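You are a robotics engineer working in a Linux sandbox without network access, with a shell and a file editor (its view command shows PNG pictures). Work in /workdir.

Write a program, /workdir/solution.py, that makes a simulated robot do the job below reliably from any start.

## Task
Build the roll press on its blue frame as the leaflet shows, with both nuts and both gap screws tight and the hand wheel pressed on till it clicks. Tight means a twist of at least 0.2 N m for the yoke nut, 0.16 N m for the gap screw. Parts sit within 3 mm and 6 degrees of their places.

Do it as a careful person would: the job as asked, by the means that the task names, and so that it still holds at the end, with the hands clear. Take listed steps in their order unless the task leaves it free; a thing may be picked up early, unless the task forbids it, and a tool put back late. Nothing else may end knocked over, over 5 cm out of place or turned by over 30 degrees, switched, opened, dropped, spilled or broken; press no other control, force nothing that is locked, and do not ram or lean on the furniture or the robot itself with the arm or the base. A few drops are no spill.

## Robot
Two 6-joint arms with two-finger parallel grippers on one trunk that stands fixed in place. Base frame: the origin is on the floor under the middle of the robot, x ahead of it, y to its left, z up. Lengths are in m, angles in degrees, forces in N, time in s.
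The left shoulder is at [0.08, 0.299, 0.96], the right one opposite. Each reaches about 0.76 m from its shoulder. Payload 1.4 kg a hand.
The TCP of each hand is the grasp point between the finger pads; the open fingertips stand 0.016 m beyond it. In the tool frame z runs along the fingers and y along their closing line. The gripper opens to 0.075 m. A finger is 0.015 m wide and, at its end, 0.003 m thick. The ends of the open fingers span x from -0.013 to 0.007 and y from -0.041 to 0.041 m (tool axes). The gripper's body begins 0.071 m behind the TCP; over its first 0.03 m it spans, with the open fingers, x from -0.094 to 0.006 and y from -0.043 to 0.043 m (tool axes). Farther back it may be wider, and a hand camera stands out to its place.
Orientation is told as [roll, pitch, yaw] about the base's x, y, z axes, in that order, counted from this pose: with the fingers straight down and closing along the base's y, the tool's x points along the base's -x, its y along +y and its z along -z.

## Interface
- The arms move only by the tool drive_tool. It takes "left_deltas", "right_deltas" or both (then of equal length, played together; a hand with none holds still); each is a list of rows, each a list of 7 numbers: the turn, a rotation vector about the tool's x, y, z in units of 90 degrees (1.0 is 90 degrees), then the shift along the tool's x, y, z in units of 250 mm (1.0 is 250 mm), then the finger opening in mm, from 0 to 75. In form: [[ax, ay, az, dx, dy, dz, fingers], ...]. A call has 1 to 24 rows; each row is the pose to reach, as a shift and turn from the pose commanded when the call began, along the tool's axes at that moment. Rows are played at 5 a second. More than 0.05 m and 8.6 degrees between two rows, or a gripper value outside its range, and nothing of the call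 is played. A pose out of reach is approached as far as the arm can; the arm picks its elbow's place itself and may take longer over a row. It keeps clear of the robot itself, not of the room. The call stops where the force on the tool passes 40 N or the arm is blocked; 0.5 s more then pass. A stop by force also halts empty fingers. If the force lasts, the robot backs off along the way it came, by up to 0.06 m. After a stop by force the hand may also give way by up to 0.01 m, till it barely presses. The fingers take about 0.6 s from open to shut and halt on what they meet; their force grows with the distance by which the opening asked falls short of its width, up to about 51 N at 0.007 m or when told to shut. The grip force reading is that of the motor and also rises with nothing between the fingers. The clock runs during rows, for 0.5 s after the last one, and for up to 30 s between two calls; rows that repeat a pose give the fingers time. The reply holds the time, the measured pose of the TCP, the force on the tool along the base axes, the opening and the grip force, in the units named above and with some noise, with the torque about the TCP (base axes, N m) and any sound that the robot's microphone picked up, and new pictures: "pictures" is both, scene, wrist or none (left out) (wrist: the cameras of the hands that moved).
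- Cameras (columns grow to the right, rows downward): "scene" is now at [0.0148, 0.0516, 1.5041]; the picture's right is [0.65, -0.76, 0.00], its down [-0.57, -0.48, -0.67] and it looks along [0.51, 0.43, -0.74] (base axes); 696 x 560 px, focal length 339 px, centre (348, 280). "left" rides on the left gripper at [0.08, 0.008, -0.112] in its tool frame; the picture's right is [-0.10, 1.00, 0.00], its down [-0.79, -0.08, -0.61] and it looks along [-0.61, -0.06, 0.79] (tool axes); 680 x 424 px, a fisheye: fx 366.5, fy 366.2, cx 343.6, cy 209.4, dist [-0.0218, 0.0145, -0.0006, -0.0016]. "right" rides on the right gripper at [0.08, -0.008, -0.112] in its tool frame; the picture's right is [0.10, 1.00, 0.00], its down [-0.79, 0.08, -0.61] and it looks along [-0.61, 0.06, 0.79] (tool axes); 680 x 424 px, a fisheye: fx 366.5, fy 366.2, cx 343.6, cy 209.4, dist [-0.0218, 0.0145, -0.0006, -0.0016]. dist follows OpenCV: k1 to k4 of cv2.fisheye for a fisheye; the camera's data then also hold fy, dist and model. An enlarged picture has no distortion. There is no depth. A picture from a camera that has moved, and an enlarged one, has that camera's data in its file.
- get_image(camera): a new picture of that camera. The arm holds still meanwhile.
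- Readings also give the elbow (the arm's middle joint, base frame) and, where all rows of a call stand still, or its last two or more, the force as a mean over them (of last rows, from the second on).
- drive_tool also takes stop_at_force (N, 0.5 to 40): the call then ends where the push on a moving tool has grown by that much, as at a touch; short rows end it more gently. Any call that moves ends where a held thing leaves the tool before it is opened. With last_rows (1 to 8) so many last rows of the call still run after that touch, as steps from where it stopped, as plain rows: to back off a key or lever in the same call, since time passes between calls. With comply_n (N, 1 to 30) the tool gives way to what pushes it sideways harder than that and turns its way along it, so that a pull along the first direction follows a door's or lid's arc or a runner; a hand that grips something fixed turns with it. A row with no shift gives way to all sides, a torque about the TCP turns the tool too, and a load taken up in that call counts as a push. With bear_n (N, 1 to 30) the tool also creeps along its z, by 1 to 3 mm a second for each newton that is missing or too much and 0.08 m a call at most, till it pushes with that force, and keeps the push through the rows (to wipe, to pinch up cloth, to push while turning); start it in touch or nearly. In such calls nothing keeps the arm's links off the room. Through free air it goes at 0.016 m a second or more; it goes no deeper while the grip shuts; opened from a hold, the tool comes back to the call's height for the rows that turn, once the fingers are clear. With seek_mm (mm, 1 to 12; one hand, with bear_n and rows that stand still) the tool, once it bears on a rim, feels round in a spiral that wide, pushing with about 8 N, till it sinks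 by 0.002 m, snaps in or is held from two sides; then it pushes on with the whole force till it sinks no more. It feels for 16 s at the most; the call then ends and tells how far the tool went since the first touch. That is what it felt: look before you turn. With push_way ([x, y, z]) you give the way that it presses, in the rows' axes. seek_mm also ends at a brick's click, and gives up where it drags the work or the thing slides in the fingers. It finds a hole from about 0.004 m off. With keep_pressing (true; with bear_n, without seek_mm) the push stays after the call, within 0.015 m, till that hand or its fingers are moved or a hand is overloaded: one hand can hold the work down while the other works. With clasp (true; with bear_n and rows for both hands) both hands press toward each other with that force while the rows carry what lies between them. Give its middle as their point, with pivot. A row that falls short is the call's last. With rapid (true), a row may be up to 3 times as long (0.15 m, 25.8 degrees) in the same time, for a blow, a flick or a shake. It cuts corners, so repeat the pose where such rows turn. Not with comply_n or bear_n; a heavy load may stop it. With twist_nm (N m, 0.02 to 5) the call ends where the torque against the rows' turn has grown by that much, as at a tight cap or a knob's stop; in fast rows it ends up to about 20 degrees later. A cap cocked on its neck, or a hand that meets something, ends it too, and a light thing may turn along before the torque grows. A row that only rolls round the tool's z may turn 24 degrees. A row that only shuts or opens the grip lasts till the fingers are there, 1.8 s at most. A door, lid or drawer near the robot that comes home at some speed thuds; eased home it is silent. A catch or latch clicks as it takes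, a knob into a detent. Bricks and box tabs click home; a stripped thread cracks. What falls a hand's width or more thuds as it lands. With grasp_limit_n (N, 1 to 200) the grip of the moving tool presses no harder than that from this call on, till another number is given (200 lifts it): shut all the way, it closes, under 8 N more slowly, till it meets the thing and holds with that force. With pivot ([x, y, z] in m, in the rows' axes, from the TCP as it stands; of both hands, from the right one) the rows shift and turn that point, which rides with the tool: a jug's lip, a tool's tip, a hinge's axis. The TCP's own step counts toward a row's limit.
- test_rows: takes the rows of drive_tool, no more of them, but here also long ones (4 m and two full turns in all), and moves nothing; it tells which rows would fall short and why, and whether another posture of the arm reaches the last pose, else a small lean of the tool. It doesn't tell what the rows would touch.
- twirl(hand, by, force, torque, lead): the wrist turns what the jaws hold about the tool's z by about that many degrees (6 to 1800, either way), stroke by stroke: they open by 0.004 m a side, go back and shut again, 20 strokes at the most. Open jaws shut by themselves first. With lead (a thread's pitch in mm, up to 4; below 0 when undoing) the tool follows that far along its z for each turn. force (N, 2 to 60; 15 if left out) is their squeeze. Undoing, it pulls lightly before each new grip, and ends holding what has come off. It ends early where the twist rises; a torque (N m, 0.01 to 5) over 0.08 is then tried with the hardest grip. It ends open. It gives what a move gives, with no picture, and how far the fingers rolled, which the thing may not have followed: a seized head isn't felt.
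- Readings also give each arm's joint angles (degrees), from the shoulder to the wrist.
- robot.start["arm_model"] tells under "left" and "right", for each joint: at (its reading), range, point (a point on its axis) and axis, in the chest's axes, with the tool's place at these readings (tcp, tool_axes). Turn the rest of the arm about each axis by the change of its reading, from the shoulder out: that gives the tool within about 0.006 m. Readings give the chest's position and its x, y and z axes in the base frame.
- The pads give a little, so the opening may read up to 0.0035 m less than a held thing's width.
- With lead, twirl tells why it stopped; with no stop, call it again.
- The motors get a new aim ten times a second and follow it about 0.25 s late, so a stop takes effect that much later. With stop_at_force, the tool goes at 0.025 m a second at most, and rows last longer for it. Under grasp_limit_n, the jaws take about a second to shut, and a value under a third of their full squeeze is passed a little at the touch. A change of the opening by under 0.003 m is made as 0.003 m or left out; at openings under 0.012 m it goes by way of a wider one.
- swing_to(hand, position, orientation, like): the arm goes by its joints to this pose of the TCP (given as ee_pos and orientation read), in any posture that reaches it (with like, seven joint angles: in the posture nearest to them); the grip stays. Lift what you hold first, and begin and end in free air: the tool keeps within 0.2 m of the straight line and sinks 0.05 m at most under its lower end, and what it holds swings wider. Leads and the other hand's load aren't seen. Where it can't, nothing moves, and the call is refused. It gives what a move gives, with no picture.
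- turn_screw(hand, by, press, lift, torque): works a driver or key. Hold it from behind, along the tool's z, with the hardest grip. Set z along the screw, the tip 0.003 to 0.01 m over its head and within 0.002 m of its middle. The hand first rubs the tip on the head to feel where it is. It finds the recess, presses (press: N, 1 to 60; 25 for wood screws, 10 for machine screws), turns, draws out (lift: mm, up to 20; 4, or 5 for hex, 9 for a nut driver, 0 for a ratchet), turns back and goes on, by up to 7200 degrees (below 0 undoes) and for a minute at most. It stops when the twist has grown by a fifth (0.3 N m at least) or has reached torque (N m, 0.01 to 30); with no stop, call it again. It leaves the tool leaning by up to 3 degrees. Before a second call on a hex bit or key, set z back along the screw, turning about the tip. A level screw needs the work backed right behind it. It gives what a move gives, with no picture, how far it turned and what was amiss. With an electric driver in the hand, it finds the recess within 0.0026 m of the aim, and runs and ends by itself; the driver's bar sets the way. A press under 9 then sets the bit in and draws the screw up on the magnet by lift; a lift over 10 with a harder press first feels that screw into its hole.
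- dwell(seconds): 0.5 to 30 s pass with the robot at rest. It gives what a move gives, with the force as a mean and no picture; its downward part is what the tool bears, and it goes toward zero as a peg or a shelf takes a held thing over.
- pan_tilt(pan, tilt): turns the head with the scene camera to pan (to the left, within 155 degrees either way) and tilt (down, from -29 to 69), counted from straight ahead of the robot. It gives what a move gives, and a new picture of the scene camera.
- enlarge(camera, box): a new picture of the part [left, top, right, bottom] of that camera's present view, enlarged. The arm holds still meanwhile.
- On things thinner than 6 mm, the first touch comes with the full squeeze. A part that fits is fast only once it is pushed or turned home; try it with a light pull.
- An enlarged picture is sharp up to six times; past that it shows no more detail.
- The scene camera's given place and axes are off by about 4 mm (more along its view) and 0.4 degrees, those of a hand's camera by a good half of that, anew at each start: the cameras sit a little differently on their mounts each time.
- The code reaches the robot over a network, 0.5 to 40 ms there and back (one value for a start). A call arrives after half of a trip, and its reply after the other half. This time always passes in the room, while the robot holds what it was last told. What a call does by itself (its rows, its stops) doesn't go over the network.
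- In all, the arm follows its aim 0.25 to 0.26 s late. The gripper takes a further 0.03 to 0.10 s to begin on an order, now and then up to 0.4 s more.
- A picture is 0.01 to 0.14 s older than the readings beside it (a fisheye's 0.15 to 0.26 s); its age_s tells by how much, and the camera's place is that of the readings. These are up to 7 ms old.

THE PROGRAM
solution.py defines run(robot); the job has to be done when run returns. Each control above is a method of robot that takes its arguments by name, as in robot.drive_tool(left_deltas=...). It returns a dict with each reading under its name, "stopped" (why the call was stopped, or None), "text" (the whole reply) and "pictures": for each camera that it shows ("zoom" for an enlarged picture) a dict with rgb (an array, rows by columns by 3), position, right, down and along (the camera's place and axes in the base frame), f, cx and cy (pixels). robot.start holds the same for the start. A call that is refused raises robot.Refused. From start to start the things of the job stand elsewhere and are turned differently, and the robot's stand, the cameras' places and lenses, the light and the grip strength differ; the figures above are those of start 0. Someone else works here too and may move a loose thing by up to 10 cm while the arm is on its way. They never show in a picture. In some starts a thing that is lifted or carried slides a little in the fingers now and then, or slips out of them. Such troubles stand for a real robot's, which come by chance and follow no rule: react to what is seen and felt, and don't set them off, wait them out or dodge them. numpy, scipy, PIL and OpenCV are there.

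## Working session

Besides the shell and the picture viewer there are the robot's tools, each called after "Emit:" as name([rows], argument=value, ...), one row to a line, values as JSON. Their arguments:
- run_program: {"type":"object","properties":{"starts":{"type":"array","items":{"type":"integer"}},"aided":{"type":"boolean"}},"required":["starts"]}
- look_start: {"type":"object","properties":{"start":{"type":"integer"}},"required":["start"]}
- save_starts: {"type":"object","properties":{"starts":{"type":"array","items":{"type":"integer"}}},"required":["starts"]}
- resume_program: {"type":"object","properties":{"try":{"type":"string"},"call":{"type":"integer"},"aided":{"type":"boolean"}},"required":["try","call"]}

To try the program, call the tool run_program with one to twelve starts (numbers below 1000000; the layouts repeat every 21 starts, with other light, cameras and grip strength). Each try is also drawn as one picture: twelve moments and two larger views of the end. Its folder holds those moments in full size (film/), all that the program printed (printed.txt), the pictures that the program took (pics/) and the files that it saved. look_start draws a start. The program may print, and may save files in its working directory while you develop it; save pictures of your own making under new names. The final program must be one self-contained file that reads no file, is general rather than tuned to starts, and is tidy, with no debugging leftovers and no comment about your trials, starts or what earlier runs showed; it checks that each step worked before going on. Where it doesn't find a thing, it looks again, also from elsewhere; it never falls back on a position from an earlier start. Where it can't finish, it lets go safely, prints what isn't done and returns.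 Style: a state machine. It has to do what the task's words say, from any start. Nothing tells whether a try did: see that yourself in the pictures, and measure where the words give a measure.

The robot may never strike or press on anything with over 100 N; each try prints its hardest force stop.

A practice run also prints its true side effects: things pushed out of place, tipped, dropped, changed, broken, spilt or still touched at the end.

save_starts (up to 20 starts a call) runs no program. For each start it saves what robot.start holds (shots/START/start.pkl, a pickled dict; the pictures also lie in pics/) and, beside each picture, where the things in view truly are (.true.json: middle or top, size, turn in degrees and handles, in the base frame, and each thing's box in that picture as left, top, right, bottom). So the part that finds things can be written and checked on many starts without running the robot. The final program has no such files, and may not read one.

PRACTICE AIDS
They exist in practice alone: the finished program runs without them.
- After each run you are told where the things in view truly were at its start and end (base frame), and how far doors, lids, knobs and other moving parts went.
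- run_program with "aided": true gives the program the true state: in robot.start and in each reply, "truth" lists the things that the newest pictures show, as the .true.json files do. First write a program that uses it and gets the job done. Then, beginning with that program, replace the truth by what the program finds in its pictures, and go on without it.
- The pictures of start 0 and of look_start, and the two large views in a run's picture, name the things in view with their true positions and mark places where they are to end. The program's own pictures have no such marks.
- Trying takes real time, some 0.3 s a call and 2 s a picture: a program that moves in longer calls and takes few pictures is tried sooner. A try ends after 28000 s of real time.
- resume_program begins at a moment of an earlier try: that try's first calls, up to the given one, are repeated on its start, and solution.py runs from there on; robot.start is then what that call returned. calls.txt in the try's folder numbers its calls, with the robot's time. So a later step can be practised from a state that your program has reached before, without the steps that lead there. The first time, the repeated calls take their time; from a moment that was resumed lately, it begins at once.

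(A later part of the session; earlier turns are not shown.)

```bash
cd /workdir; sed -n 292,326p src/j_job.py; cat src/f_arm.py
```

```text
        Gives that picture, or None if it does not show the frame."""
        yoked = all(other.kind is not YOKE for other in self.seats)
        for reach, least in ((search, 0.3), (search + 12 * MM, 0.2)):
            others = [b for b in self.blockers(arm)[1:] if not (yoked and b[0] is YOKE.shape)] + [(seat.kind.shape, part, 2 * MM)]
            view = arm.look(around(apply(seat.at(seat.entry), seat.kind.shape.middle), 0.07, (-0.07, 0.03)))
            fit = arm.locate(view, YOKED if yoked else FRAME, np.eye(4), np.zeros((6, 6)), others, reach, least)
            if fit.share >= least:
                return view
            note("  poor frame", fit.share)  # DEV
        return None

    def sight_frame(self, search=3 * MM):
        if not self.sight_press(self.move.arm, self.move.seat, self.move.arm.held(), search):
            raise Trouble("the hand camera does not find the frame")

    def sight_held(self):
        """Fit the held part in a close picture, if need be as one that has slid or turned; tells whether it is seen."""
        arm, kind = self.move.arm, self.move.seat.kind
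        T, grip = arm.held(), inv(arm.hold())
        nods = [inv(grip) @ turned(grip, 8 * MM * EZ, a * DEG * EY) for a in (-30, -20, -10, 10, 20, 30)]
        for margin, doubt, guesses in ((4 * MM, spread(2, (0.7, 2, 0.7)), []), (15 * MM, spread((6, 2, 6), (2, 15, 2)), nods)):
            view = arm.look(np.vstack([apply(shifted(T, margin * e), kind.shape.cloud) for e in (EZ, -EZ, EY, -EY, EX, -EX)]), 70)
            info = np.linalg.inv(carried_over(grip, np.linalg.inv(doubt)) + np.outer(kind.spin, kind.spin) * (8 * DEG) ** 2)
            fit = search_pose(kind.shape, T, info, view, self.blockers(arm), margin + MM, kind.guesses + guesses)
            note("held", round(fit.share, 2), pose_step(T, fit.T) / UNITS)  # DEV
            if fit.share >= self.least_share(kind):
                arm.load.seen = inv(view.T) @ fit.T
                return True
        return False

    def carry(self):
        arm, seat = self.move.arm, self.move.seat
        self.travel(arm, self.tool_for(seat.approach))
        if seat not in self.seats:
            return self.lay_down
# ---------------------------------------------------------------- moving an arm

class Trouble(Exception):
    """A step did not work."""


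FRICTION = np.array([0.42, 0.34, 0.1, 0.85, 0.88, 0.9]) * DEG  # how far each joint trails its aim, unloaded
FRICTION_RISE = np.array([0.12, 0.117, 0.155, 0.33, 0.33, 0.33]) * DEG  # and how much farther for each N m
MASSES = [(1, (0, 0, 0.13), 1.47), (2, (0.12, 0, 0.054), 0.98), (3, (0.055, 0, 0), 0.47), (4, (0.03, 0, 0), 0.4),
          (5, (0.09, 0, -0.005), 0.75)]  # link, place on it, kg
STIFFNESS = np.array([80.0, 80, 80, 10, 10, 10])  # of the motors, N m per radian
RIGIDITY = np.array([1500.0, 1500, 1500, 400, 200, 200])  # of the links, whose bending no reading shows
PLAY = 0.21 * DEG  # half of the first joint's backlash, which no reading shows either
SCATTER = np.array([0.2, 0.25, 0.2, 0.2, 0.15, 0.15]) * DEG  # of a joint's smallest moves
STRAIGHTEST = FOREARM_BEND + 15 * DEG
USUAL = np.array([0, 27, 94, 61, 90, 0]) * DEG
JOINT = np.eye(6)

# What the pictures teach about an arm: where its base stands, the errors of its joint readings, the error
# of its camera's mount, a rest that changes with the posture, and where the first joint lies in its backlash.
BASE, OFFSETS, LENS, LOCAL, SLACK = slice(0, 3), slice(3, 9), slice(9, 15), slice(15, 21), 21
DOUBTS = np.r_[[8 * MM] * 3, np.array([1.5, 1.5, 1.5, 4, 3, 3]) * DEG, [2.5 * MM] * 3, [0.3 * DEG] * 3,
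               [1.2 * MM] * 3, [0.2 * DEG] * 3, 0.15 * DEG]


class Load:
    """A part in a hand: its width between the fingers, and its pose as the hand camera sees it."""

    def __init__(self, kind, width, seen):
        self.kind, self.width, self.seen = kind, width, seen


class Arm:
    """One arm in the press frame's coordinates. It aims past each joint's friction, and learns its own errors."""

    def __init__(self, robot, hand):
        self.robot, self.hand, self.base = robot, hand, np.eye(4)
        self.lens = View(robot.start["pictures"][hand])
        self.mount = inv(read_pose(robot.start, hand)) @ self.lens.told
        self.state, self.doubt = np.zeros(len(DOUBTS)), np.diag(DOUBTS ** 2)
        self.q, self.sag = read_joints(robot.start, hand), np.zeros(6)
        self.aim, self.aim_known = forward(hand, self.q), False
        self.opening, self.load, self.weight, self.centre = 75 * MM, None, 0.0, np.zeros(3)
        self.trims = np.zeros((2, 6))  # what the friction differs by, for rising and for falling angles
        self.heard = ""
        self.note(robot.start)

    # ---- where it is

    def stand(self, base):
        """Set where the robot stands. The readings are made to fit best in the usual posture, whatever the joints' errors."""
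        self.base = base
        mix = np.eye(len(DOUBTS))
        mix[BASE, OFFSETS] = -self.slopes(USUAL)[:3]
        self.doubt = mix @ np.diag(DOUBTS ** 2) @ mix.T

    def angles(self, state=None):
        return self.q + self.sag + (self.state if state is None else state)[SLACK] * JOINT[0]

    def tool(self, q=None, state=None):
        q, x = self.angles(state) if q is None else q, self.state if state is None else state
        return shifted(step_pose(self.base @ forward(self.hand, q + x[OFFSETS]), x[LOCAL]), x[BASE])

    def eye(self, state=None):
        """The camera's pose in tool axes."""
        return step_pose(self.mount, (self.state if state is None else state)[LENS])

    def camera(self, state=None):
        return self.tool(state=state) @ self.eye(state)

    def solve(self, T):
        """The joint angles for a tool pose or for many, and how far they keep from their limits (below 0: out of reach)."""
        x = self.state
        q, span = inverse(self.hand, inv(self.base) @ step_pose(shifted(T, -x[BASE]), -x[LOCAL]))
        q = q - x[OFFSETS]
        room = np.minimum(q - JOINT_RANGE[:, 0], JOINT_RANGE[:, 1] - q).min(-1)
        return q, np.min([room, q[..., 2] - STRAIGHTEST, 100 * (UPPER_ARM + FOREARM - 1 * MM - span)], 0)

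    def slopes(self, q, point=None):
        """How a point of the tool and the tool's axes move with the joints, in the frame's axes."""
        J = np.kron(np.eye(2), self.base[:3, :3]) @ jacobian(self.hand, q + self.state[OFFSETS])
        if point is not None:
            J[:3] -= skew(point - self.tool(q)[:3, 3]) @ J[3:]
        return J

    def effort(self, q, push=0.0):
        """The joints' torques for the load in the hand and for a push (force and torque) of the tool."""
        lift = self.weight * EZ
        return self.slopes(q).T @ (np.r_[lift, np.cross(self.tool(q)[:3, :3] @ self.centre, lift)] + push)

    def friction(self, q, push=0.0):
        frames, axes = links(self.hand, q + self.state[OFFSETS])
        torques = self.effort(q, push)
        for link, place, mass in MASSES:
            for j in range(link + 1):
                torques[j] += np.cross(apply(frames[link], place) - frames[j][:3, 3], 9.81 * mass * EZ) @ axes[j]
        return FRICTION + FRICTION_RISE * np.abs(torques) + (self.trims[0] - self.trims[1]) / 2

    def note(self, reply, way=()):
        """Take in a reply; `way` lists the first joint's angles on the way there."""
        q = read_joints(reply, self.hand)
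        turns = np.diff([self.q[0], *way, q[0]])
        keep = np.ones(len(DOUBTS))
        keep[LOCAL] = np.exp(-norm(q - self.q))
        self.state = self.state * keep
        for turn in turns:
            slack = self.state[SLACK]
            self.state[SLACK] = np.clip(slack - turn, min(slack, -PLAY), max(slack, PLAY))
        if np.abs(turns[-3:]).max() > 1.5 * DEG:
            self.state[SLACK] *= 0.3
        keep[SLACK] = np.exp(-(np.abs(turns).sum() / (0.8 * DEG)) ** 2)
        self.doubt = self.doubt * np.outer(keep, keep) + np.diag((1 - keep ** 2) * DOUBTS ** 2)
        self.q, self.sag, self.width = q, -self.effort(q) / RIGIDITY, reply[self.hand + "_grip_width"]
        self.force = self.base[:3, :3] @ reply.get(self.hand + "_mean force", reply[self.hand + "_ft_force"])
        self.torque = self.base[:3, :3] @ reply[self.hand + "_ft_torque"]
        self.stopped = reply.get("stopped")
        self.heard += str(reply.get("heard", ""))
        if self.stopped:
            self.aim, self.aim_known = forward(self.hand, q), False
        if self.load and (self.width < 3 * MM or "left the tool" in str(self.stopped)):
            self.unload()
            raise Trouble("a part slipped out of the fingers")
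        if self.load and self.width < self.load.width - 6 * MM:
            self.load.width = self.width
            raise Trouble("a part turned in the fingers")

    # ---- what it holds

    def take(self, kind, hold):
        """The fingers have shut on a part, with the tool at `hold` in the part's axes."""
        self.load = Load(kind, self.width, inv(hold @ self.eye()))
        self.weight, self.centre = kind.weight, apply(inv(hold), kind.centre)

    def unload(self):
        self.load, self.weight = None, 0.0

    def hold(self):
        return inv(self.eye() @ self.load.seen)

    def held(self):
        return self.camera() @ self.load.seen

    # ---- moving

    def swing(self, q):
        """Go by the robot's own path."""
        T = forward(self.hand, q)
        reply = self.robot.swing_to(hand=self.hand, position=T[:3, 3].tolist(), orientation=told_orientation(T))
        self.aim, self.aim_known = T, True
        self.note(reply)

    def anchor(self):
        """After a stop the motors' aim is not known: set it anew."""
        if not self.aim_known:
            self.swing(self.resting(self.angles()))

    def wait(self):
        self.note(self.robot.dwell(seconds=0.7))

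    def send(self, aims, way=(), openings=None, **options):
        """Play aims for the motors, one a row; rows are added where they lie too far apart."""
        longest = np.array([48 * MM, 8.3 * DEG]) * (3 if options.get("rapid") else 1)
        last, rows = self.aim, []
        for q, opening in zip(aims, openings or [self.opening] * len(aims)):
            step = pose_step(last, forward(self.hand, q))
            n = int(max(np.linalg.norm(step.reshape(2, 3), axis=1) / longest)) + 1
            rows += [(step_pose(last, step * (i + 1) / n), opening) for i in range(n)]
            last = rows[-1][0]
        for chunk in np.array_split(range(len(rows)), (len(rows) + 23) // 24):
            steps = [(pose_step(self.aim, rows[i][0]), rows[i][1]) for i in chunk]
            deltas = [np.r_[step[3:] / (90 * DEG), step[:3] / 0.25, opening / MM].tolist() for step, opening in steps]
            self.aim, self.opening = rows[chunk[-1]]
            self.note(self.robot.drive_tool(**{self.hand + "_deltas": deltas}, **options), way)
            way = ()
            if self.stopped:
                break

    def resting(self, q):
        """The aim under which the joints stay at these angles. Friction bears part of a heavy load."""
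        effort = self.effort(q)
        borne = 0.5 * ramp(self.weight, 4, 6) * np.sign(effort) * self.friction(q) * (0, 1, 1, 1, 0, 0)
        return self.aiming(q, 0) - borne

    def aiming(self, q, way, push=0.0):
        """The aim under which the joints, each moving its way, come to these angles."""
        return q + self.effort(q) / RIGIDITY + self.effort(q, push) / STIFFNESS + self.trims.mean(0) + way * self.friction(q, push)

    def leading(self, route, push=0.0):
        """For the steps of a route: which way each joint goes, the motors' angles, and the aims that bring them there."""
        steps = np.diff(route, axis=0)
        ways = np.sign(steps) * (np.abs(steps) > 0.01 * DEG) * (np.ptp(route, axis=0) > 0.04 * DEG)
        for before, way in zip(ways, ways[1:]):
            way[way == 0] = before[way == 0]
        motors = route[1:] + np.where(ways[:, :1] == 0, -self.state[SLACK], ways[:, :1] * PLAY) * JOINT[0]
        return ways, motors, [self.aiming(q, way, push) for q, way in zip(motors, ways)]

    def follow(self, route, push=0.0, free=True, **options):
        """Lead the joints through these angles and leave them free of strain. A free move refines the trims."""
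        route = np.vstack([self.angles(), route])
        ways, motors, aims = self.leading(route, push)
        if len(aims) > 1:
            aims = [aims[0] - route[1] + route[0], *aims, aims[-1]]
        self.send([*aims, aims[-1], self.resting(motors[-1])], motors[:-1, 0], **options)
        if free and not self.stopped and np.abs(self.angles() - route[-1]).max() > 2 * DEG:
            self.wait()
        trace("follow", self, route=route, ways=ways, push=push, trims=self.trims.copy())  # DEV
        if free and not self.stopped:
            stuck = np.abs(self.angles() - route[0]) < 0.04 * DEG
            short = np.clip(motors[-1] - self.q - self.sag, -0.5 * DEG, 0.5 * DEG)
            change = (0.5 * short + 0.05 * DEG * stuck * ways[-1]) * (1 if len(ways) == 1 else 0.5)
            self.trims = np.clip(self.trims + change * np.array([ways[-1] > 0, ways[-1] < 0]), -1.2 * DEG, 1.2 * DEG)

    def line(self, T, stride=12 * MM):
        """The joint angles along the straight way to a pose."""
        start = self.tool()
        step = pose_step(start, T)
        n = int(max(norm(step[:3]) / stride, norm(step[3:]) / (4 * DEG))) + 1
        return [self.solve(step_pose(start, step * (i + 1) / n))[0] for i in range(n)]

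    def go(self, T, stride=12 * MM, **options):
        self.follow(self.line(T, stride), **options)

    def miss(self, T, point):
        """The shift of a point that rides with the tool (given at the goal), and the turn, that are left to do."""
        D = T @ inv(self.tool())
        return np.r_[point - apply(inv(D), point), rotvec(D[:3, :3])]

    def settle(self, T, point, weights, tries=8):
        """Creep up on a pose until the weighted miss is under 1, and tell the miss that is left.
        Each move scatters, so few joints take part."""
        for moves in range(tries + 1):
            error = weights @ self.miss(T, point)
            if norm(error) < 1 or moves == tries:
                trace("settled", self, miss=self.miss(T, point), size=norm(error), tries=moves)  # DEV
                return norm(error)
            q = self.angles()
            J = weights @ self.slopes(q, point)
            choices = []
            for code in range(1, 64):
                part = (code >> np.arange(6)) % 2 > 0
                step = np.zeros(6)
                step[part] = np.linalg.lstsq(J[:, part], error, rcond=None)[0]
                scatter = (J[:, part] * (SCATTER + 0.1 * np.abs(step))[part]) ** 2
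                choices.append((norm(error - J @ step) ** 2 + 0.15 * scatter.sum(), code, step))
            self.follow([q + min(choices)[2]])

    def grip(self, opening, **options):
        self.opening = float(np.clip(opening, 0, 75 * MM))
        row = [0.0] * 6 + [self.opening / MM]
        self.note(self.robot.drive_tool(**{self.hand + "_deltas": [row] * 2}, **options))
        trace("grip", self)  # DEV

    # ---- looking

    def picture(self, points, least):
        extent = self.lens.extent
        uv = np.zeros((1, 2)) if points is None else np.clip(self.lens.at(self.camera()).project(points), 0, extent)
        if points is None or np.ptp(uv[:, 0]) > 0.9 * extent[0]:
            return View(self.robot.get_image(camera=self.hand)["pictures"][self.hand], self.camera())
        half = np.clip(np.ptp(uv, axis=0).max(), least, extent[1] - 4) / 2
        middle = np.clip((uv.min(0) + uv.max(0)) / 2, half, extent - half)
        box = np.r_[middle - half, middle + half].astype(int).tolist()
        return View(self.robot.enlarge(camera=self.hand, box=box)["pictures"]["zoom"], self.camera())

    def look(self, points=None, least=110):
        """A picture of the hand camera at rest: all of it, or enlarged to the part that holds the points."""
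        before = forward(self.hand, self.q) @ self.mount
        for _ in range(3):
            view = self.picture(points, least)
            drift, before = pose_step(before, view.told), view.told
            if norm(drift[:3]) < 2.5 * MM and norm(drift[3:]) < 0.25 * DEG:
                break
            note("  drift", drift / UNITS)  # DEV
            self.wait()
        return view

    def locate(self, view, shape, T, doubt, blockers, search, least, guesses=()):
        """Fit a thing that stands near the pose T; a good fit also improves the arm's calibration.
        The thing's own doubt grows where it is found unlikely far from T."""
        def apparent(state):
            return view.T @ inv(self.camera(state)) @ T

        def slopes(state):
            at = apparent(state)
            return np.array([pose_step(at, apparent(state + 1e-6 * e)) for e in np.eye(len(state))]).T * 1e6

        H = slopes(self.state)
        prior = np.linalg.inv(H @ self.doubt @ H.T + doubt)
        fit = search_pose(shape, T, prior, view, blockers, search, guesses)
        if fit.share < least:
            return fit
        step = pose_step(T, fit.T)
        noise = doubt * max(1, step @ prior @ step / 15) ** 2 + np.linalg.inv(fit.info - prior + spread(100, 100)) + np.linalg.inv(spread(0.15, 0.03))
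        state = self.state
        for _ in range(3):
            H = slopes(state)
            surprise = np.linalg.solve(H @ self.doubt @ H.T + noise, pose_step(apparent(state), fit.T) + H @ (state - self.state))
            state = self.state + self.doubt @ H.T @ surprise
        trace("locate", self, share=fit.share, step=pose_step(T, fit.T), chi=surprise @ (H @ self.doubt @ H.T + noise) @ surprise)  # DEV
        self.doubt = self.doubt - self.doubt @ H.T @ np.linalg.solve(H @ self.doubt @ H.T + noise, H @ self.doubt)
        self.state = state
        fit.T = self.camera() @ inv(view.T) @ fit.T
        view.T = self.camera()
        return fit
```

```bash
cd /workdir; cat src/h_plan.py
```

```text
# ---------------------------------------------------------------- what goes where

class Seat:
    """A place for a part. Counted back along `way`: from where it comes straight on, where it meets its guides,
    and how far short it may be let go."""

    def __init__(self, kind, name, T, approach, entry=0.0, drop=0.0, way=-EZ):
        self.kind, self.name, self.T, self.way = kind, name, T, way
        self.approach, self.entry, self.drop = approach * MM, entry * MM, drop * MM

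    def at(self, rise):
        return shifted(self.T, -rise * self.way)

    def rise(self, T):
        """How far short of the seat the part is at T."""
        return float((apply(self.T, self.kind.shape.middle) - apply(T, self.kind.shape.middle)) @ self.way)

    def tip(self, rise):
        """The point of the part that must find the guides."""
        T, shape = self.at(rise), self.kind.shape
        lead = 0 if self.kind in ROLLS else ((shape.cloud - shape.middle) @ (self.way @ T[:3, :3])).max()
        return apply(T, shape.middle) + lead * self.way


def press_seats():
    """The seats in the order of the leaflet."""
    lower, upper = SILL_TOP + HALF_HIGH, SILL_TOP + HALF_HIGH + DOUBLE_HIGH
    yoke_top, over = POST_TOP + YOKE_HIGH, turned(np.eye(4), HALF.shape.middle, np.pi * EY)

    def seat(kind, name, x, y, z, clear, guides, drop=0, turn=np.eye(4)):
        return Seat(kind, name, pose(np.array([x, y, z]) * MM) @ turn, clear - z, guides - z, drop)

    def pair(kind, name, x, z, guides, drop=0, turn=np.eye(4)):
        return [seat(kind, f"{side} {name}", -s * x, s * STAND_Y, z, STUD_TOP + 8, guides, drop, turn) for side, s in SIDE.items()]

    return [*pair(HALF, "lower half bearing", 0, SILL_TOP, POST_TOP, 45),
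            seat(LOWER_ROLL, "lower roll", 0, 0, lower, STUD_TOP + 16, lower + 7),
            *pair(DOUBLE, "double bearing", 0, lower, POST_TOP, 28),
            seat(UPPER_ROLL, "upper roll", 0, 0, upper, STUD_TOP + 16, upper + 7),
            *pair(HALF, "upper half bearing", 0, upper, POST_TOP, 13, over),
            seat(YOKE, "yoke", 0, 0, POST_TOP, STUD_TOP + 20, STUD_TOP, 5),
            *pair(NUT, "yoke nut", STUD_X, yoke_top, STUD_TOP),
            *pair(SCREW, "gap screw", 0, upper + HALF_HIGH, yoke_top),
            seat(TABLE, "rear feed table", BLOCK_X, 0, BLOCK_TOP, 85, PEG_TOP, 7.5),
            seat(TABLE, "front feed table", -BLOCK_X, 0, BLOCK_TOP, 55, PEG_TOP, 5),
            Seat(WHEEL, "hand wheel", pose(np.array([0, -HUB_SEAT - HUB_END, upper]) * MM), SHAFT_END - HUB_SEAT + 10,
                 SHAFT_END - HUB_SEAT, 0, EY)]


class Bench:
    """What stands where: the press as far as it is built, the loose parts, their stands, the leaflet, the robot's chest."""

    def __init__(self, base):
        self.base = base
        self.press, self.parts, self.stands = [(FRAME, np.eye(4))], [], []
        self.top = list(FRAME.cloud[:4, :2])  # points that are known to lie on the bench

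    def add(self, part):
        self.parts.append(part)
        self.top.append(part.middle()[:2])
        place = footing(part.T)
        if part.stand and all(norm((place - T)[:3, 3]) > 15 * MM for _, T in self.stands):
            self.stands.append((part.stand, place))

    def visible(self, without=None):
        return self.press + self.stands + [(p.kind.shape, p.T) for p in self.parts if p is not without]

    def solids(self, without=None):
        return self.visible(without) + [(LEAFLET, np.eye(4)), (CHEST, self.base)]

    def free_spots(self, size, without, count=6):
        """Places with room for a part of this size, well apart, the roomiest first."""
        hull = cv2.convexHull(np.float32(self.top))
        grid = np.stack(np.meshgrid(*[np.arange(*span, 0.015) for span in BENCH_AREA.T]), -1).reshape(-1, 2)
        grid = grid[[cv2.pointPolygonTest(hull, tuple(p), True) > 0.01 for p in grid]]
        taken = np.vstack([apply(T, shape.skin)[:, :2] for shape, T in self.visible(without)])
        room = np.where((np.abs(grid) < FRAME.high[:2]).all(1), 0, cKDTree(taken).query(grid)[0])
        spots = []
        for i in np.argsort(0.15 * grid[:, 0] - np.minimum(room, size + 0.05)):
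            if room[i] > min(size, 0.035) + 0.01 and all(norm(grid[i] - spot[:2]) > 0.07 for spot in spots):
                spots.append(np.r_[grid[i], 0])
        return spots[:count]


# ---------------------------------------------------------------- choosing arms and grips

FIRST_STROKE = 60 * DEG  # the least turn that the hand which brings a nut or screw must give it


def posture_cost(arm, tools, steps):
    """For many tool poses: the cost of standing in each, and after each of the steps; inf where out of reach."""
    room = np.min([arm.solve(step @ tools)[1] for step in steps], 0)
    tilt = np.arctan2(-tools[..., 2, 0], -tools[..., 2, 2]) / DEG
    cost = 2 * (1 - ramp(room, 0, 15 * DEG)) ** 2 + 2 * tools[..., 2, 1] ** 2
    return np.where(room < 0, np.inf, cost + 1.5 * (np.maximum(tilt - 20, 0) / 35) ** 2 + np.maximum(10 - tilt, 0) / 60)


def crowding(least, limit):
    """The cost of passing so near to something."""
    return np.inf if least < limit else 3 * max(0, 1 - least / (6 * MM)) ** 2


def hover_over(kind):
    """How far the hand rises from a grip until the part, or the fingers, are clear."""
    return {SCREW: 40, WHEEL: 55, YOKE: 30}.get(kind, 38) * MM


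class Station:
    """A pose in which a part is taken or left. Its costs for each arm, grip and turn of the part count the arm's
    posture at first; what the hand may run into is added where a plan asks for it."""

    def __init__(self, arms, kind, T, steps, solids, holds):
        self.arms, self.kind, self.T, self.solids, self.holds = arms, kind, T, solids, holds
        self.costs, self.checked = np.full((len(arms),) + holds.shape[:2], np.inf, np.float32), {}
        tools = T @ holds
        fit = (tools[..., 2, 2] < -0.2) & (np.abs(tools[..., 2, 1]) < 0.65)
        fit[fit] = lowest(hand_shape("left", 0), tools[fit]) > -0.5 * MM
        for costs, arm in zip(self.costs, arms):
            costs[fit] = posture_cost(arm, tools[fit], steps)

    def check(self, a, g, grip):
        """The full cost of the cheapest turn for an arm and a grip, the hold, and the rise at which to let go."""
        t = int(self.costs[a, g].argmin())
        if (a, g, t) not in self.checked:
            cost, self.checked[a, g, t] = self.hindrance(self.arms[a].hand, grip, self.holds[g, t])
            self.costs[a, g, t] += cost
        return self.costs[a, g, t], self.holds[g, t], self.checked[a, g, t]

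    def best(self, grip):
        """The same for the truly cheapest turn, where there is just one arm and one grip."""
        while (0, 0, self.costs[0, 0].argmin()) not in self.checked:
            self.check(0, 0, grip)
        return self.check(0, 0, grip)


class Spot(Station):
    """A station on the bench."""

    def __init__(self, arms, kind, T, solids, holds, vacant=False):
        super().__init__(arms, kind, T, [np.eye(4), pose(hover_over(kind) * EZ)], solids, holds)
        self.vacant = vacant

    def hindrance(self, hand, grip, hold):
        if self.vacant and gap(self.kind.shape, self.T, self.solids, 10 * MM) < 10 * MM:
            self.costs[:] = np.inf
        shape, T = hand_shape(hand, grip.wide), self.T @ hold
        least = lowest(shape, T) + 2 * MM
        for rise in (0, 12, 25, 40):
            if least >= 1.5 * MM:
                least = min(least, gap(shape, shifted(T, rise * MM * EZ), self.solids + [(self.kind.shape, self.T)]))
        return crowding(least, 1.5 * MM), 0.0


class Berth(Station):
    """A station in the press. A threaded part must also be turned there."""

    def __init__(self, arms, seat, solids, holds):
        self.seat = seat
        self.turns = [turned(np.eye(4), seat.T[:3, 3], -a * FIRST_STROKE * EZ) for a in (0.5, 1) if seat.kind in THREADED]
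        steps = [pose(-rise * seat.way) for rise in (seat.drop / 2, seat.approach)] + self.turns
        super().__init__(arms, seat.kind, seat.T, steps, solids, holds)

    def hindrance(self, hand, grip, hold):
        seat, shape = self.seat, hand_shape(hand, grip.loose)
        limit = -0.5 * MM if seat.kind is TABLE else 1.5 * MM
        least, best = 6 * MM, (np.inf, 0.0)
        rises = np.arange(seat.drop, seat.approach, 12 * MM)[1:]
        for T in [turn @ seat.T for turn in self.turns] + [seat.at(rise) for rise in [seat.drop, *rises, seat.approach]]:
            if least >= limit:
                least = min(least, gap(shape, T @ hold, self.solids))
        for rise in np.linspace(seat.drop, 0, 1 + min(12, int(seat.drop / MM))):
            if crowding(least, limit) < best[0]:
                least = min(least, gap(shape, seat.at(rise) @ hold, self.solids))
                best = min(best, (crowding(least, limit) + 2 * rise / max(seat.drop, MM), rise))
        return best


class Move:
    """An arm takes a part with a grip and brings it to a seat. `take` and `give` are the tool's poses in the part's axes."""

    def __init__(self, arm, grip, part, take, seat, give, release):
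        self.arm, self.grip, self.part, self.take = arm, grip, part, take
        self.seat, self.give, self.release = seat, give, release


def spare_seat(kind, T):
    return Seat(kind, "spare spot", T, hover_over(kind) / MM)


def spare_spots(arms, kind, bench, without, holds):
    """All the ways to lay a part down on a free place of the bench."""
    solids = bench.solids(without)
    return [Spot(arms, kind, pose(at, rot(yaw * EZ)) @ rest.T, solids, holds, True)
            for at in bench.free_spots(kind.shape.size, without) for rest in kind.rests if rest.stand is None
            for yaw in np.arange(0, rest.period - 1e-6, 15 * DEG)]


def cheapest_path(costs, sources, fees, regrip, legs):
    """From a table of costs by station and by grip, with the goal in its last row: the total, and the legs as
    (station, grip, station), from one of the first `sources` stations. `regrip` is the cost of each further leg."""
    stages = costs[sources:-1]
    ahead, values = [costs[-1] + fees], []
    for _ in range(legs - 1):
        values.append((stages + ahead[-1]).min(1))
        ahead.append((stages + values[-1][:, None]).min(0) + fees + regrip)
    totals = costs[:sources] + np.array(ahead)[:, None]
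    left, here, grip = np.unravel_index(totals.argmin(), totals.shape)
    path = []
    for leg in range(left - 1, -1, -1):
        stage = (stages[:, grip] + values[leg]).argmin()
        path.append((here, grip, sources + stage))
        here, grip = sources + stage, (stages[stage] + ahead[leg]).argmin()
    return totals.min(), path + [(here, grip, len(costs) - 1)]


def best_move(arms, parts, seat, bench, failed):
    """The first move on the cheapest way for one of the parts to the seat, or None. A part that no grip takes
    straight there is laid down on the way. Arms and grips that are listed as failed cost more."""
    kind, count, regrip = seat.kind, len(seat.kind.grips), 4 + 0.7 * seat.kind.weight
    fees = np.float32([grip.cost + 1.5 * failed.count((arm, grip)) for arm in arms for grip in kind.grips])
    stations = [Spot(arms, kind, part.T, bench.solids(part), kind.holds) for part in parts]
    goal = Berth(arms, seat, bench.solids(parts[0] if len(parts) == 1 else None), kind.holds)
    goal.costs[:, [grip.cost >= MAKESHIFT for grip in kind.grips]] = np.inf
    bound, best = 60.0, None
    for legs in (1, 4):
        if legs > 1 and bound > regrip + 4:
            stations += spare_spots(arms, kind, bench, parts[0] if len(parts) == 1 else None, kind.holds)
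        row = stations + [goal]
        costs = np.array([station.costs.min(-1).ravel() for station in row])
        for _ in range(1500):
            hope, path = cheapest_path(costs, len(parts), fees, regrip, legs if len(stations) > len(parts) else 1)
            if hope > bound - 0.3 * len(path):
                break
            ends = [[row[i].check(*divmod(k, count), kind.grips[k % count]) for i in (start, end)] for start, k, end in path]
            total = sum(take[0] + give[0] + fees[k] + regrip for (take, give), (_, k, _) in zip(ends, path)) - regrip
            if total < bound:
                (start, k, end), (take, give) = path[0], ends[0]
                target = seat if row[end] is goal else spare_seat(kind, row[end].T)
                bound, best = total, Move(arms[k // count], kind.grips[k % count], parts[start], take[1], target, *give[1:])
                best.note = round(float(total), 1), [(arms[k // count].hand[0], int(k % count)) for _, k, _ in path], _  # DEV
            for i in {i for start, _, end in path for i in (start, end)}:
                costs[i] = row[i].costs.min(-1).ravel()
    return best


def present_holds(arm):
    return np.array([[turn @ arm.hold() for turn in arm.load.kind.turns]])


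def revised_move(move, bench):
    """The move as it must be made with the part as it now lies in the hand; None if it cannot be made so."""
    cost, give, release = Berth([move.arm], move.seat, bench.solids(), present_holds(move.arm)).best(move.grip)
    return Move(move.arm, move.grip, move.part, move.take, move.seat, give, release) if cost < np.inf else None


def best_set_down(move, bench):
    """A move that lays the part, as the arm now holds it, on a free place of the bench, or else back where it was."""
    arm, kind = move.arm, move.part.kind
    spots = spare_spots([arm], kind, bench, None, present_holds(arm))
    for _ in range(200 * bool(spots)):
        spot = min(spots, key=lambda s: s.costs.min() + 3 * (1 - s.T[2, :3] @ move.part.T[2, :3]))
        hope = spot.costs.min()
        cost, give, _ = spot.best(move.grip)
        if cost < hope + 0.3:
            return Move(arm, move.grip, move.part, move.take, spare_seat(kind, spot.T), give, 0.0)
    return Move(arm, move.grip, move.part, move.take, spare_seat(kind, move.part.T), move.take, 0.0)


class Winding:
    """How an arm turns a threaded part: with this grip, in strokes from the bearing `high` to `low`."""

    def __init__(self, arm, seat, grip, solids):
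        self.arm, self.seat, self.grip = arm, seat, grip
        self.bias = np.zeros(3)  # by how much the hand must aim off to take the part in the middle
        shape, best, run = hand_shape(arm.hand, grip.loose), [0.0], []
        for bearing in np.arange(-180, 180, 5) * DEG:
            poses = np.array([self.tool(bearing, rise) for rise in (0, seat.approach)])
            free = arm.solve(poses)[1].min() > 8 * DEG and min(gap(shape, T, solids) for T in poses) > 3 * MM
            run = run + [bearing] if free else []
            best = max(best, run, key=len)
        spare = max(0, best[-1] - best[0] - 130 * DEG) / 2
        self.low, self.high = best[0] + spare, best[-1] - spare

    def tool(self, bearing, rise):
        return self.seat.at(rise) @ pose(R=rot(bearing * EZ)) @ pose(self.bias) @ self.grip.T

    def arc(self, first, last, rise, stride):
        """The joint angles from one bearing to another, with a gentle start and end."""
        pace = np.r_[0, 0.5, np.ones(max(1, int(abs(last - first) / stride))), 0.5]
        return self.arm.solve(np.array([self.tool(first + (last - first) * s, rise) for s in np.cumsum(pace) / pace.sum()]))[0]


def best_winding(arms, seat, solids):
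    """The arm and grip with the longest stroke; of equal ones, the most upright."""
    grips = [g for g in seat.kind.grips if g.cost == 0 and g.T[0, 2] > -0.01 and g.T[2, 2] < -0.3][::2]
    choices = [Winding(arm, seat, grip, solids) for grip in grips for arm in arms]
    return max(choices, key=lambda w: w.high - w.low - 25 * DEG * w.grip.T[0, 2] ** 3)


# ---------------------------------------------------------------- routes

def ascent(arm, q, bodies, height):
    """The joint angles on the way up from q until everything in the hand is above `height`."""
    route = [q]
    while len(route) < 30 and min(lowest(shape, arm.tool(route[-1]) @ place) for shape, place in bodies) < height:
        q, room = arm.solve(shifted(arm.tool(route[-1]), 10 * MM * EZ))
        route.append(q if room > 3 * DEG else route[-1] - 1 * DEG * JOINT[1])
    return route


def paced(arm, route, stride=32 * MM):
    """The route in even steps, one a row, with a gentle start and end."""
    poses = [arm.tool(q) for q in route]
    steps = np.array([pose_step(a, b) for a, b in zip(poses, poses[1:])]).reshape(-1, 2, 3)
    lengths = np.c_[np.linalg.norm(steps, axis=2) / (stride, 6.5 * DEG), np.abs(np.diff(route, axis=0)) / (6.5 * DEG)]
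    along = np.r_[0, np.cumsum(lengths.max(1) + 1e-6)]
    pace = np.ones(int(along[-1] + 2.3))
    pace[[0, -1]] = 0.35
    marks = np.cumsum(pace) / pace.sum() * along[-1]
    return np.array([np.interp(marks, along, joint) for joint in np.transpose(route)]).T


def passage(arm, goal, solids):
    """The lowest route to the joint angles `goal` that keeps the hand and its load clear of the solids."""
    def room(q):
        T = arm.tool(q)
        return min(min(gap(shape, T @ place, solids, 20 * MM), lowest(shape, T @ place)) for shape, place in bodies)

    bodies = [(hand_shape(arm.hand, max(arm.opening, arm.width)), np.eye(4))]
    if arm.load:
        bodies.append((arm.load.kind.shape, inv(arm.hold())))
    start = arm.angles()
    near = norm((arm.tool(goal) - arm.tool())[:2, 3]) < 50 * MM
    routes = []
    for height in np.array([0] * near + [80, 110, 140, 170, 200, 240]) * MM:
        up, down = ascent(arm, start, bodies, height), ascent(arm, goal, bodies, height)
        across = np.linspace(up[-1], down[-1], 3 + int(np.abs(up[-1] - down[-1]).max() / (2 * DEG)))
        route = up + list(across[1:-1]) + down[::-1]
        least = min(room(q) for q in across)
        routes.append((least, route))
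        if least >= (min(room(start), room(goal)) - 1 * MM if height == 0 else 15 * MM):
            return paced(arm, route)
    return paced(arm, max(routes, key=lambda r: r[0])[1])


def vantage(arm, target, solids, turn, least_tilt, distance):
    """A tool pose from which the hand camera looks straight at the target, turned so far from the arm's own
    direction; None if the arm reaches none."""
    toward = target - apply(arm.base, shoulder(arm.hand))
    for tilt in np.arange(least_tilt, 61, 5) * DEG:
        R = tool_axes(tilt, np.arctan2(toward[1], toward[0]) + turn * DEG)
        T = pose(target - R @ (arm.mount[:3, 3] + distance * arm.mount[:3, 2]), R)
        shape = hand_shape(arm.hand, 75 * MM)
        if arm.solve(T)[1] > 10 * DEG and min(lowest(shape, T), gap(shape, T, solids, 40 * MM)) >= 40 * MM:
            return T
    return None
```

```bash
cd /workdir; cat src/e_arm.py src/e_parts.py; cat w/build.py; cat w/n.sh
```

```text
# ---------------------------------------------------------------- arm geometry

SIDE = {"left": 1, "right": -1}
JOINT_RANGE = np.array([[-148, 173], [-88, 118], [2, 175], [-88, 88], [2, 178], [-118, 118]]) * DEG
UPPER_ARM, FOREARM, FOREARM_BEND = 0.264, float(np.hypot(0.245, 0.06)), float(np.arctan2(0.06, 0.245))
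TOOL_LEVEL = np.array([[0, 0, 1.0], [0, 1, 0], [-1, 0, 0]])
TOOL_DOWN = np.diag([-1.0, 1, -1])


def shoulder(hand):
    return np.array([0.06, 0.3 * SIDE[hand], 0.96])


def links(hand, q):
    """The frames of the six joints and of the tool, and the joints' axes."""
    s = SIDE[hand]
    chain = [(shoulder(hand), -s * EZ, q[0]), ((0.02, 0, 0), EY, q[1]), ((0, 0, 0.264), EY, q[2] - np.pi / 2),
             ((0.245, 0, 0.06), EY, q[3]), ((0.074, 0, 0), s * EZ, q[4] - np.pi / 2), ((0, 0, 0), -s * EX, q[5])]
    T, frames, axes = np.eye(4), [], []
    for p, axis, angle in chain:
        T = T @ pose(p, rot(axis * angle))
        frames.append(T)
        axes.append(T[:3, :3] @ axis)
    return frames + [T @ pose((0.1663, 0, -0.044), TOOL_LEVEL)], np.array(axes)


def forward(hand, q):
    return links(hand, q)[0][-1]


def jacobian(hand, q):
    frames, axes = links(hand, q)
    arms = frames[-1][:3, 3] - np.array([f[:3, 3] for f in frames[:-1]])
    return np.hstack([np.cross(axes, arms), axes]).T


def inverse(hand, T):
    """The joint angles for a tool pose or for many, and the distance from shoulder to wrist that each takes."""
    s = SIDE[hand]
    x, y, z = np.moveaxis(T[..., :3, :] @ (-0.044, 0, -0.1663, 1) - shoulder(hand), -1, 0)
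    swing = np.arctan2(y, x)
    M = np.moveaxis(T[..., :3, :3] @ TOOL_LEVEL.T, (-2, -1), (0, 1))
    ahead, aside = M[0] * np.cos(swing) + M[1] * np.sin(swing), M[1] * np.cos(swing) - M[0] * np.sin(swing)
    pitch = np.arctan2(-M[2, 0], ahead[0])
    u, v = np.hypot(x, y) - 0.02 - 0.074 * np.cos(pitch), z + 0.074 * np.sin(pitch)
    span = np.hypot(u, v)
    inner = np.arccos(np.clip((UPPER_ARM ** 2 + FOREARM ** 2 - span ** 2) / (2 * UPPER_ARM * FOREARM), -1, 1))
    lift = np.arctan2(u, v) - np.arccos(np.clip((UPPER_ARM ** 2 + span ** 2 - FOREARM ** 2) / (2 * UPPER_ARM * span), -1, 1))
    elbow = np.pi - inner + FOREARM_BEND
    q = [-s * swing, lift, elbow, pitch - lift - elbow + np.pi / 2,
         np.pi / 2 + s * np.arcsin(np.clip(aside[0], -1, 1)), -s * np.arctan2(-aside[2], aside[1])]
    return np.stack(q, -1), span


def tool_axes(tilt, bearing):
    """Fingers leaning by `tilt` from straight down toward the direction `bearing`, closing level."""
    return rot(bearing * EZ) @ rot(-tilt * EY) @ TOOL_DOWN


def read_pose(reply, hand):
    R = Rotation.from_euler("xyz", reply[hand + "_orientation"], degrees=True).as_matrix()
    return pose(reply[hand + "_ee_pos"], R @ TOOL_DOWN)


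def told_orientation(T):
    return Rotation.from_matrix(T[:3, :3] @ TOOL_DOWN).as_euler("xyz", degrees=True).tolist()


def read_joints(reply, hand):
    """The motor angles, sharpened by the finer readings of the tool's and the elbow's place."""
    told = np.delete(reply[hand + "_joint angles"], 2) * DEG
    T, q = read_pose(reply, hand), told.copy()
    for _ in range(2):
        frames, axes = links(hand, q)
        elbow = np.zeros((3, 6))
        for j in range(2):
            elbow[:, j] = np.cross(axes[j], frames[2][:3, 3] - frames[j][:3, 3])
        J = jacobian(hand, q)
        A = np.vstack([J[:3] / (0.07 * MM), J[3:] / (0.04 * DEG), elbow / (0.4 * MM), np.eye(6) / (0.04 * DEG)])
        b = np.r_[(T[:3, 3] - frames[-1][:3, 3]) / (0.07 * MM), rotvec(T[:3, :3] @ frames[-1][:3, :3].T) / (0.04 * DEG),
                  (reply[hand + "_elbow"] - frames[2][:3, 3]) / (0.4 * MM), (told - q) / (0.04 * DEG)]
        q = q + np.linalg.lstsq(A, b, rcond=None)[0]
    return q
# ---------------------------------------------------------------- kinds of parts

class Rest:
    """A way in which a part lies: its pose over the origin, the turn after which it looks the same again, its stand,
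    and whether parts are laid out so."""

    def __init__(self, T, period, stand, usual):
        self.T, self.period, self.stand, self.usual = T, period, stand, usual


class Grip:
    """The tool's pose in a part's axes, with a spot of the finger pads (x, z) on a point of the part."""

    def __init__(self, point, bearing, tilt, width, cost=0.0, pad=(0, 8), play=6):
        self.T = pose(np.array(point) * MM, tool_axes(tilt * DEG, bearing * DEG)) @ pose((-pad[0] * MM, 0, -pad[1] * MM))
        self.width, self.cost = width * MM, cost
        self.wide, self.loose = min(width + 14, 75) * MM, (width + play) * MM


class Kind:
    """A kind of part. A half turn about each of `flips`, or any turn about `axle`, leaves it as it is; its rim has
    so many `lobes`. It can lie with any of `ups` pointing up, or so high on a stand. A fit is sure from the share `sure`."""

    def __init__(self, name, shape, weight, grips, ups, sure, flips=(), axle=None, lobes=1, stand=None, centre=None):
        self.name, self.shape, self.weight, self.grips, self.sure = name, shape, weight, grips, sure
        self.axle, self.centre = axle, shape.middle if centre is None else centre
        self.spin = np.zeros(6) if axle is None else np.r_[0, 0, 0, axle]
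        self.turns = [np.eye(4)] + [turned(np.eye(4), shape.middle, np.pi * axis) for axis in flips]
        if axle is not None:
            self.turns = [pose(R=rot(a * DEG * axle)) for a in range(0, 360, 6)]
        spins = [pose(R=rot(a * 120 * DEG / lobes * axle)) for a in (-1, 1) if lobes > 1]
        slides = [pose(a * MM * axle) @ spin for a in (-3, 3) for spin in [np.eye(4)] + spins if lobes == TEETH]
        self.spins, self.guesses = spins, spins + slides
        self.holds = np.array([[turn @ grip.T for turn in self.turns] for grip in grips])
        self.rests = [self.lying(unit(up), stand is None and abs(up[2]) == 1) for up in ups]
        if stand is not None:
            self.rests.insert(0, Rest(pose(stand[1] * MM * EZ), self.lying(EZ, True).period, stand[0], True))

    def lying(self, up, usual):
        R = rot(np.arccos(up[2]) * unit(np.cross(up, EZ) + 1e-9 * EY))
        T = pose(R=R) @ pose(-self.shape.middle)
        same = sum(up @ turn[:3, :3] @ up > 0.9999 for turn in self.turns)
        return Rest(shifted(T, -lowest(self.shape, T) * EZ), 2 * np.pi / same, None, usual)

    def own_turn(self, R):
        """The turn nearest to R that leaves the part as it is."""
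        if self.axle is None:
            return max(self.turns, key=lambda turn: np.trace(turn[:3, :3].T @ R))
        u = np.roll(self.axle, 1)
        v = np.cross(self.axle, u)
        return pose(R=rot(self.axle * np.arctan2(v @ R @ u - u @ R @ v, u @ R @ u + v @ R @ v)))

    def freedoms(self, T):
        """The steps that the part can make as it lies, as columns: two shifts, a turn on the bench, and its spin."""
        up, none = T[2, :3], np.zeros(3)
        return np.array([np.r_[T[0, :3], none], np.r_[T[1, :3], none], np.r_[np.cross(self.shape.middle, up), up], self.spin]).T

    def doubt(self, T, shift_mm, turn_deg, height_mm=0.2):
        """The covariance of the pose of a part that lies about at T."""
        F = self.freedoms(T) * (shift_mm * MM, shift_mm * MM, turn_deg * DEG, 8 * DEG)
        return F @ F.T + np.linalg.inv(spread(height_mm, 0.2 + 0.3 * height_mm))

    def levelled(self, T, fitted):
        """The pose nearest to `fitted` in which the part lies as it does at T."""
        for _ in range(2):
            F = self.freedoms(T)
            units = np.r_[1, 1, 1, [self.shape.size] * 3]
            x, y, turn, spin = np.linalg.lstsq(F * units[:, None], pose_step(T, fitted) * units, rcond=1e-4)[0]
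            T = shifted(turned(T, apply(T, self.shape.middle), turn * EZ), (x, y, 0)) @ pose(R=rot(spin * F[3:, 3]))
        return T


def pinches(bearing, width, middle, spots, step=5, **options):
    """Grips from all round the closing line on the spots (x, y, z, cost), each from its own side of the part's middle."""
    return [Grip(spot[:3], bearing, tilt, width, spot[3], **options) for spot in spots for tilt in range(-180, 180, step)
            if np.subtract(spot[:3], middle) @ tool_axes(tilt * DEG, bearing * DEG)[:, 2] < 3]


def bearing_grips(high, faces):
    """On the side faces near a face that is given as (height, way into the part); or on the ends of a flange."""
    spots = [(0, 5, 0)] + [(i * x, depth, cost) for x, depth, cost in ((6, 4.5, 0.2), (11, 3.5, 0.6), (9, 0, 1)) for i in (-1, 1)]
    sides = [(x, 0, z + way * depth, cost) for z, way in faces for x, depth, cost in spots]
    flanges = [(0, y, z + way * 5, MAKESHIFT) for z, way in faces for y in (-9, 9)]
    return pinches(0, 25, (0, 0, high / 2), sides) + pinches(90, 39.4, (0, 0, high / 2), flanges)


def roll_kind(name, long_end, weight, centre):
    grips = [Grip((0, 8, 0), bearing, tilt, 32.8, abs(tilt) / 60, (-3, 4)) for bearing in (-90, 90) for tilt in range(-10, 41, 10)]
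    return Kind(name, roll_shape(long_end), weight, grips, [(0, -0.015, 1)], 0.35, (), EY, TEETH, (RACK, 31), centre * MM * EY)


def yoke_grips():
    tilts = range(-20, 71, 5)
    bar = [Grip((0, y, 12), bearing, tilt, 24.2, abs(y) / 15) for y in (0, -18, 18) for bearing in (-90, 90) for tilt in tilts]
    return bar + [Grip((x, y, 12), bearing, tilt, 24, 1.5) for x in (-26, 26) for y in (-66, 66) for bearing in (0, 180) for tilt in tilts]


def table_grips():
    """On the rails, the tray's ends or the foot. The grips on a far corner of the rails reach down behind the yoke."""
    rails = [(0, 0, 32, 0)] + [(i * x, 0, z, cost) for x, z, cost in ((9, 33, 0.3), (16, 35, 1)) for i in (-1, 1)]
    corner = [Grip((20.9, 0, 36.8), 0, tilt, 54, 1.5, (2.3, 11), 3.2) for tilt in range(36, 56)]
    ends = pinches(90, 41.8, (0, 0, 20), [(0, y, 32, 1.5) for y in (0, -18, 18)])
    foot = [g for bearing, width in ((0, 40), (90, 20)) for g in pinches(bearing, width, (0, 0, 20), [(0, 0, 6, MAKESHIFT)])]
    return pinches(0, 54, (0, 0, 20), rails) + corner + ends + foot


MAKESHIFT = 2.0  # a grip that costs this much serves only to lay a part down differently
HALF = Kind("half bearing", bearing_shape(HALF_HIGH, False), 1.0, bearing_grips(HALF_HIGH, [(HALF_HIGH, -1), (0, 1)]),
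            [EZ, -EZ, EX, EY], 0.55, [EZ])
DOUBLE = Kind("double bearing", bearing_shape(DOUBLE_HIGH, True), 2.0, bearing_grips(DOUBLE_HIGH, [(DOUBLE_HIGH, -1)]),
              [EZ, EX, EY], 0.55, [EX, EY, EZ])
LOWER_ROLL, UPPER_ROLL = roll_kind("lower roll", False, 6.7, 9), roll_kind("upper roll", True, 6.9, 6)
YOKE = Kind("yoke", add_yoke(Shape(1.8), 0).done(), 5.3, yoke_grips(), [EZ], 0.5)
NUT = Kind("yoke nut", nut_shape(), 0.5, pinches(0, 23.2, (0, 0, 10.5), [(0, 0, 13.5, 0), (0, 0, 8, 0.5)], pad=(1, 10)),
           [EZ, -EZ, EX], 0.42, (), EZ)
SCREW = Kind("gap screw", screw_shape(), 0.5, pinches(0, 30.2, (0, 0, 44), [(0, 0, 46, 0), (0, 0, 40, 1)]),
             [(1, 0, 0.3), EX, -EZ], 0.42, (), EZ, 12, (SCREW_BLOCK, 4))
TABLE = Kind("feed table", table_shape(), 0.5, table_grips(), [EZ, -EZ, (1, 0, 0.392), (0, 1, 0.252)], 0.4, [EZ])
WHEEL = Kind("hand wheel", wheel_shape(), 0.5, pinches(90, 60.8, (0, 10, 0), [(0, 7, 0, 0), (0, 16, 0, 1)], 10, pad=(-3, 4)),
             [EY, -EY, EZ, (0, -1, 0.98)], 0.45, (), EY, 14, (CRADLE, 36))
KINDS = [HALF, DOUBLE, LOWER_ROLL, UPPER_ROLL, YOKE, NUT, SCREW, TABLE, WHEEL]
ROLLS, THREADED = (LOWER_ROLL, UPPER_ROLL), (NUT, SCREW)
"""build.py [final] | [key=value ...] [x=file]"""
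import glob,sys,re
src='\n\n'.join(open(f).read().rstrip('\n')+'\n' for f in sorted(glob.glob('/workdir/src/*.py')))
if sys.argv[1:2]==['final']:
    src=''.join(l for l in src.splitlines(True) if not l.rstrip().endswith('# DEV'))
else:
    src+='\n\n'+open('/workdir/w/devlib.py').read()
    for a in sys.argv[1:]:
        k,v=a.split('=',1)
        if k=='x': src+='\n'+open(v).read()
        elif k=='resume':
            run,n=v.split(':'); f=sorted(glob.glob(f'/workdir/runs/{run}*/c{int(n):04d}_*.ck'),key=__import__('os').path.getmtime)[-1]; src+=f'\nRESUME={f!r}\n'; print(f)
        elif k=='state': src+=f'\nRESUME_STATE={v!r}\n'
        elif k=='stop': src+=f'\nSTOP=lambda job,name: name=="choose" and job.seats and job.seats[0].name=={v!r}\n'
open('/workdir/solution.py','w').write(src)
compile(src,'solution.py','exec')
#!/bin/bash
# n.sh RUN regex [width]
for d in /workdir/runs/$1*; do echo "## ${d##*/}"; grep -E "$2" $d/notes.txt | sed -E 's/ +/ /g; s/\[ /[/g; s/ \]/]/g' | cut -c1-${3:-140}; done
```

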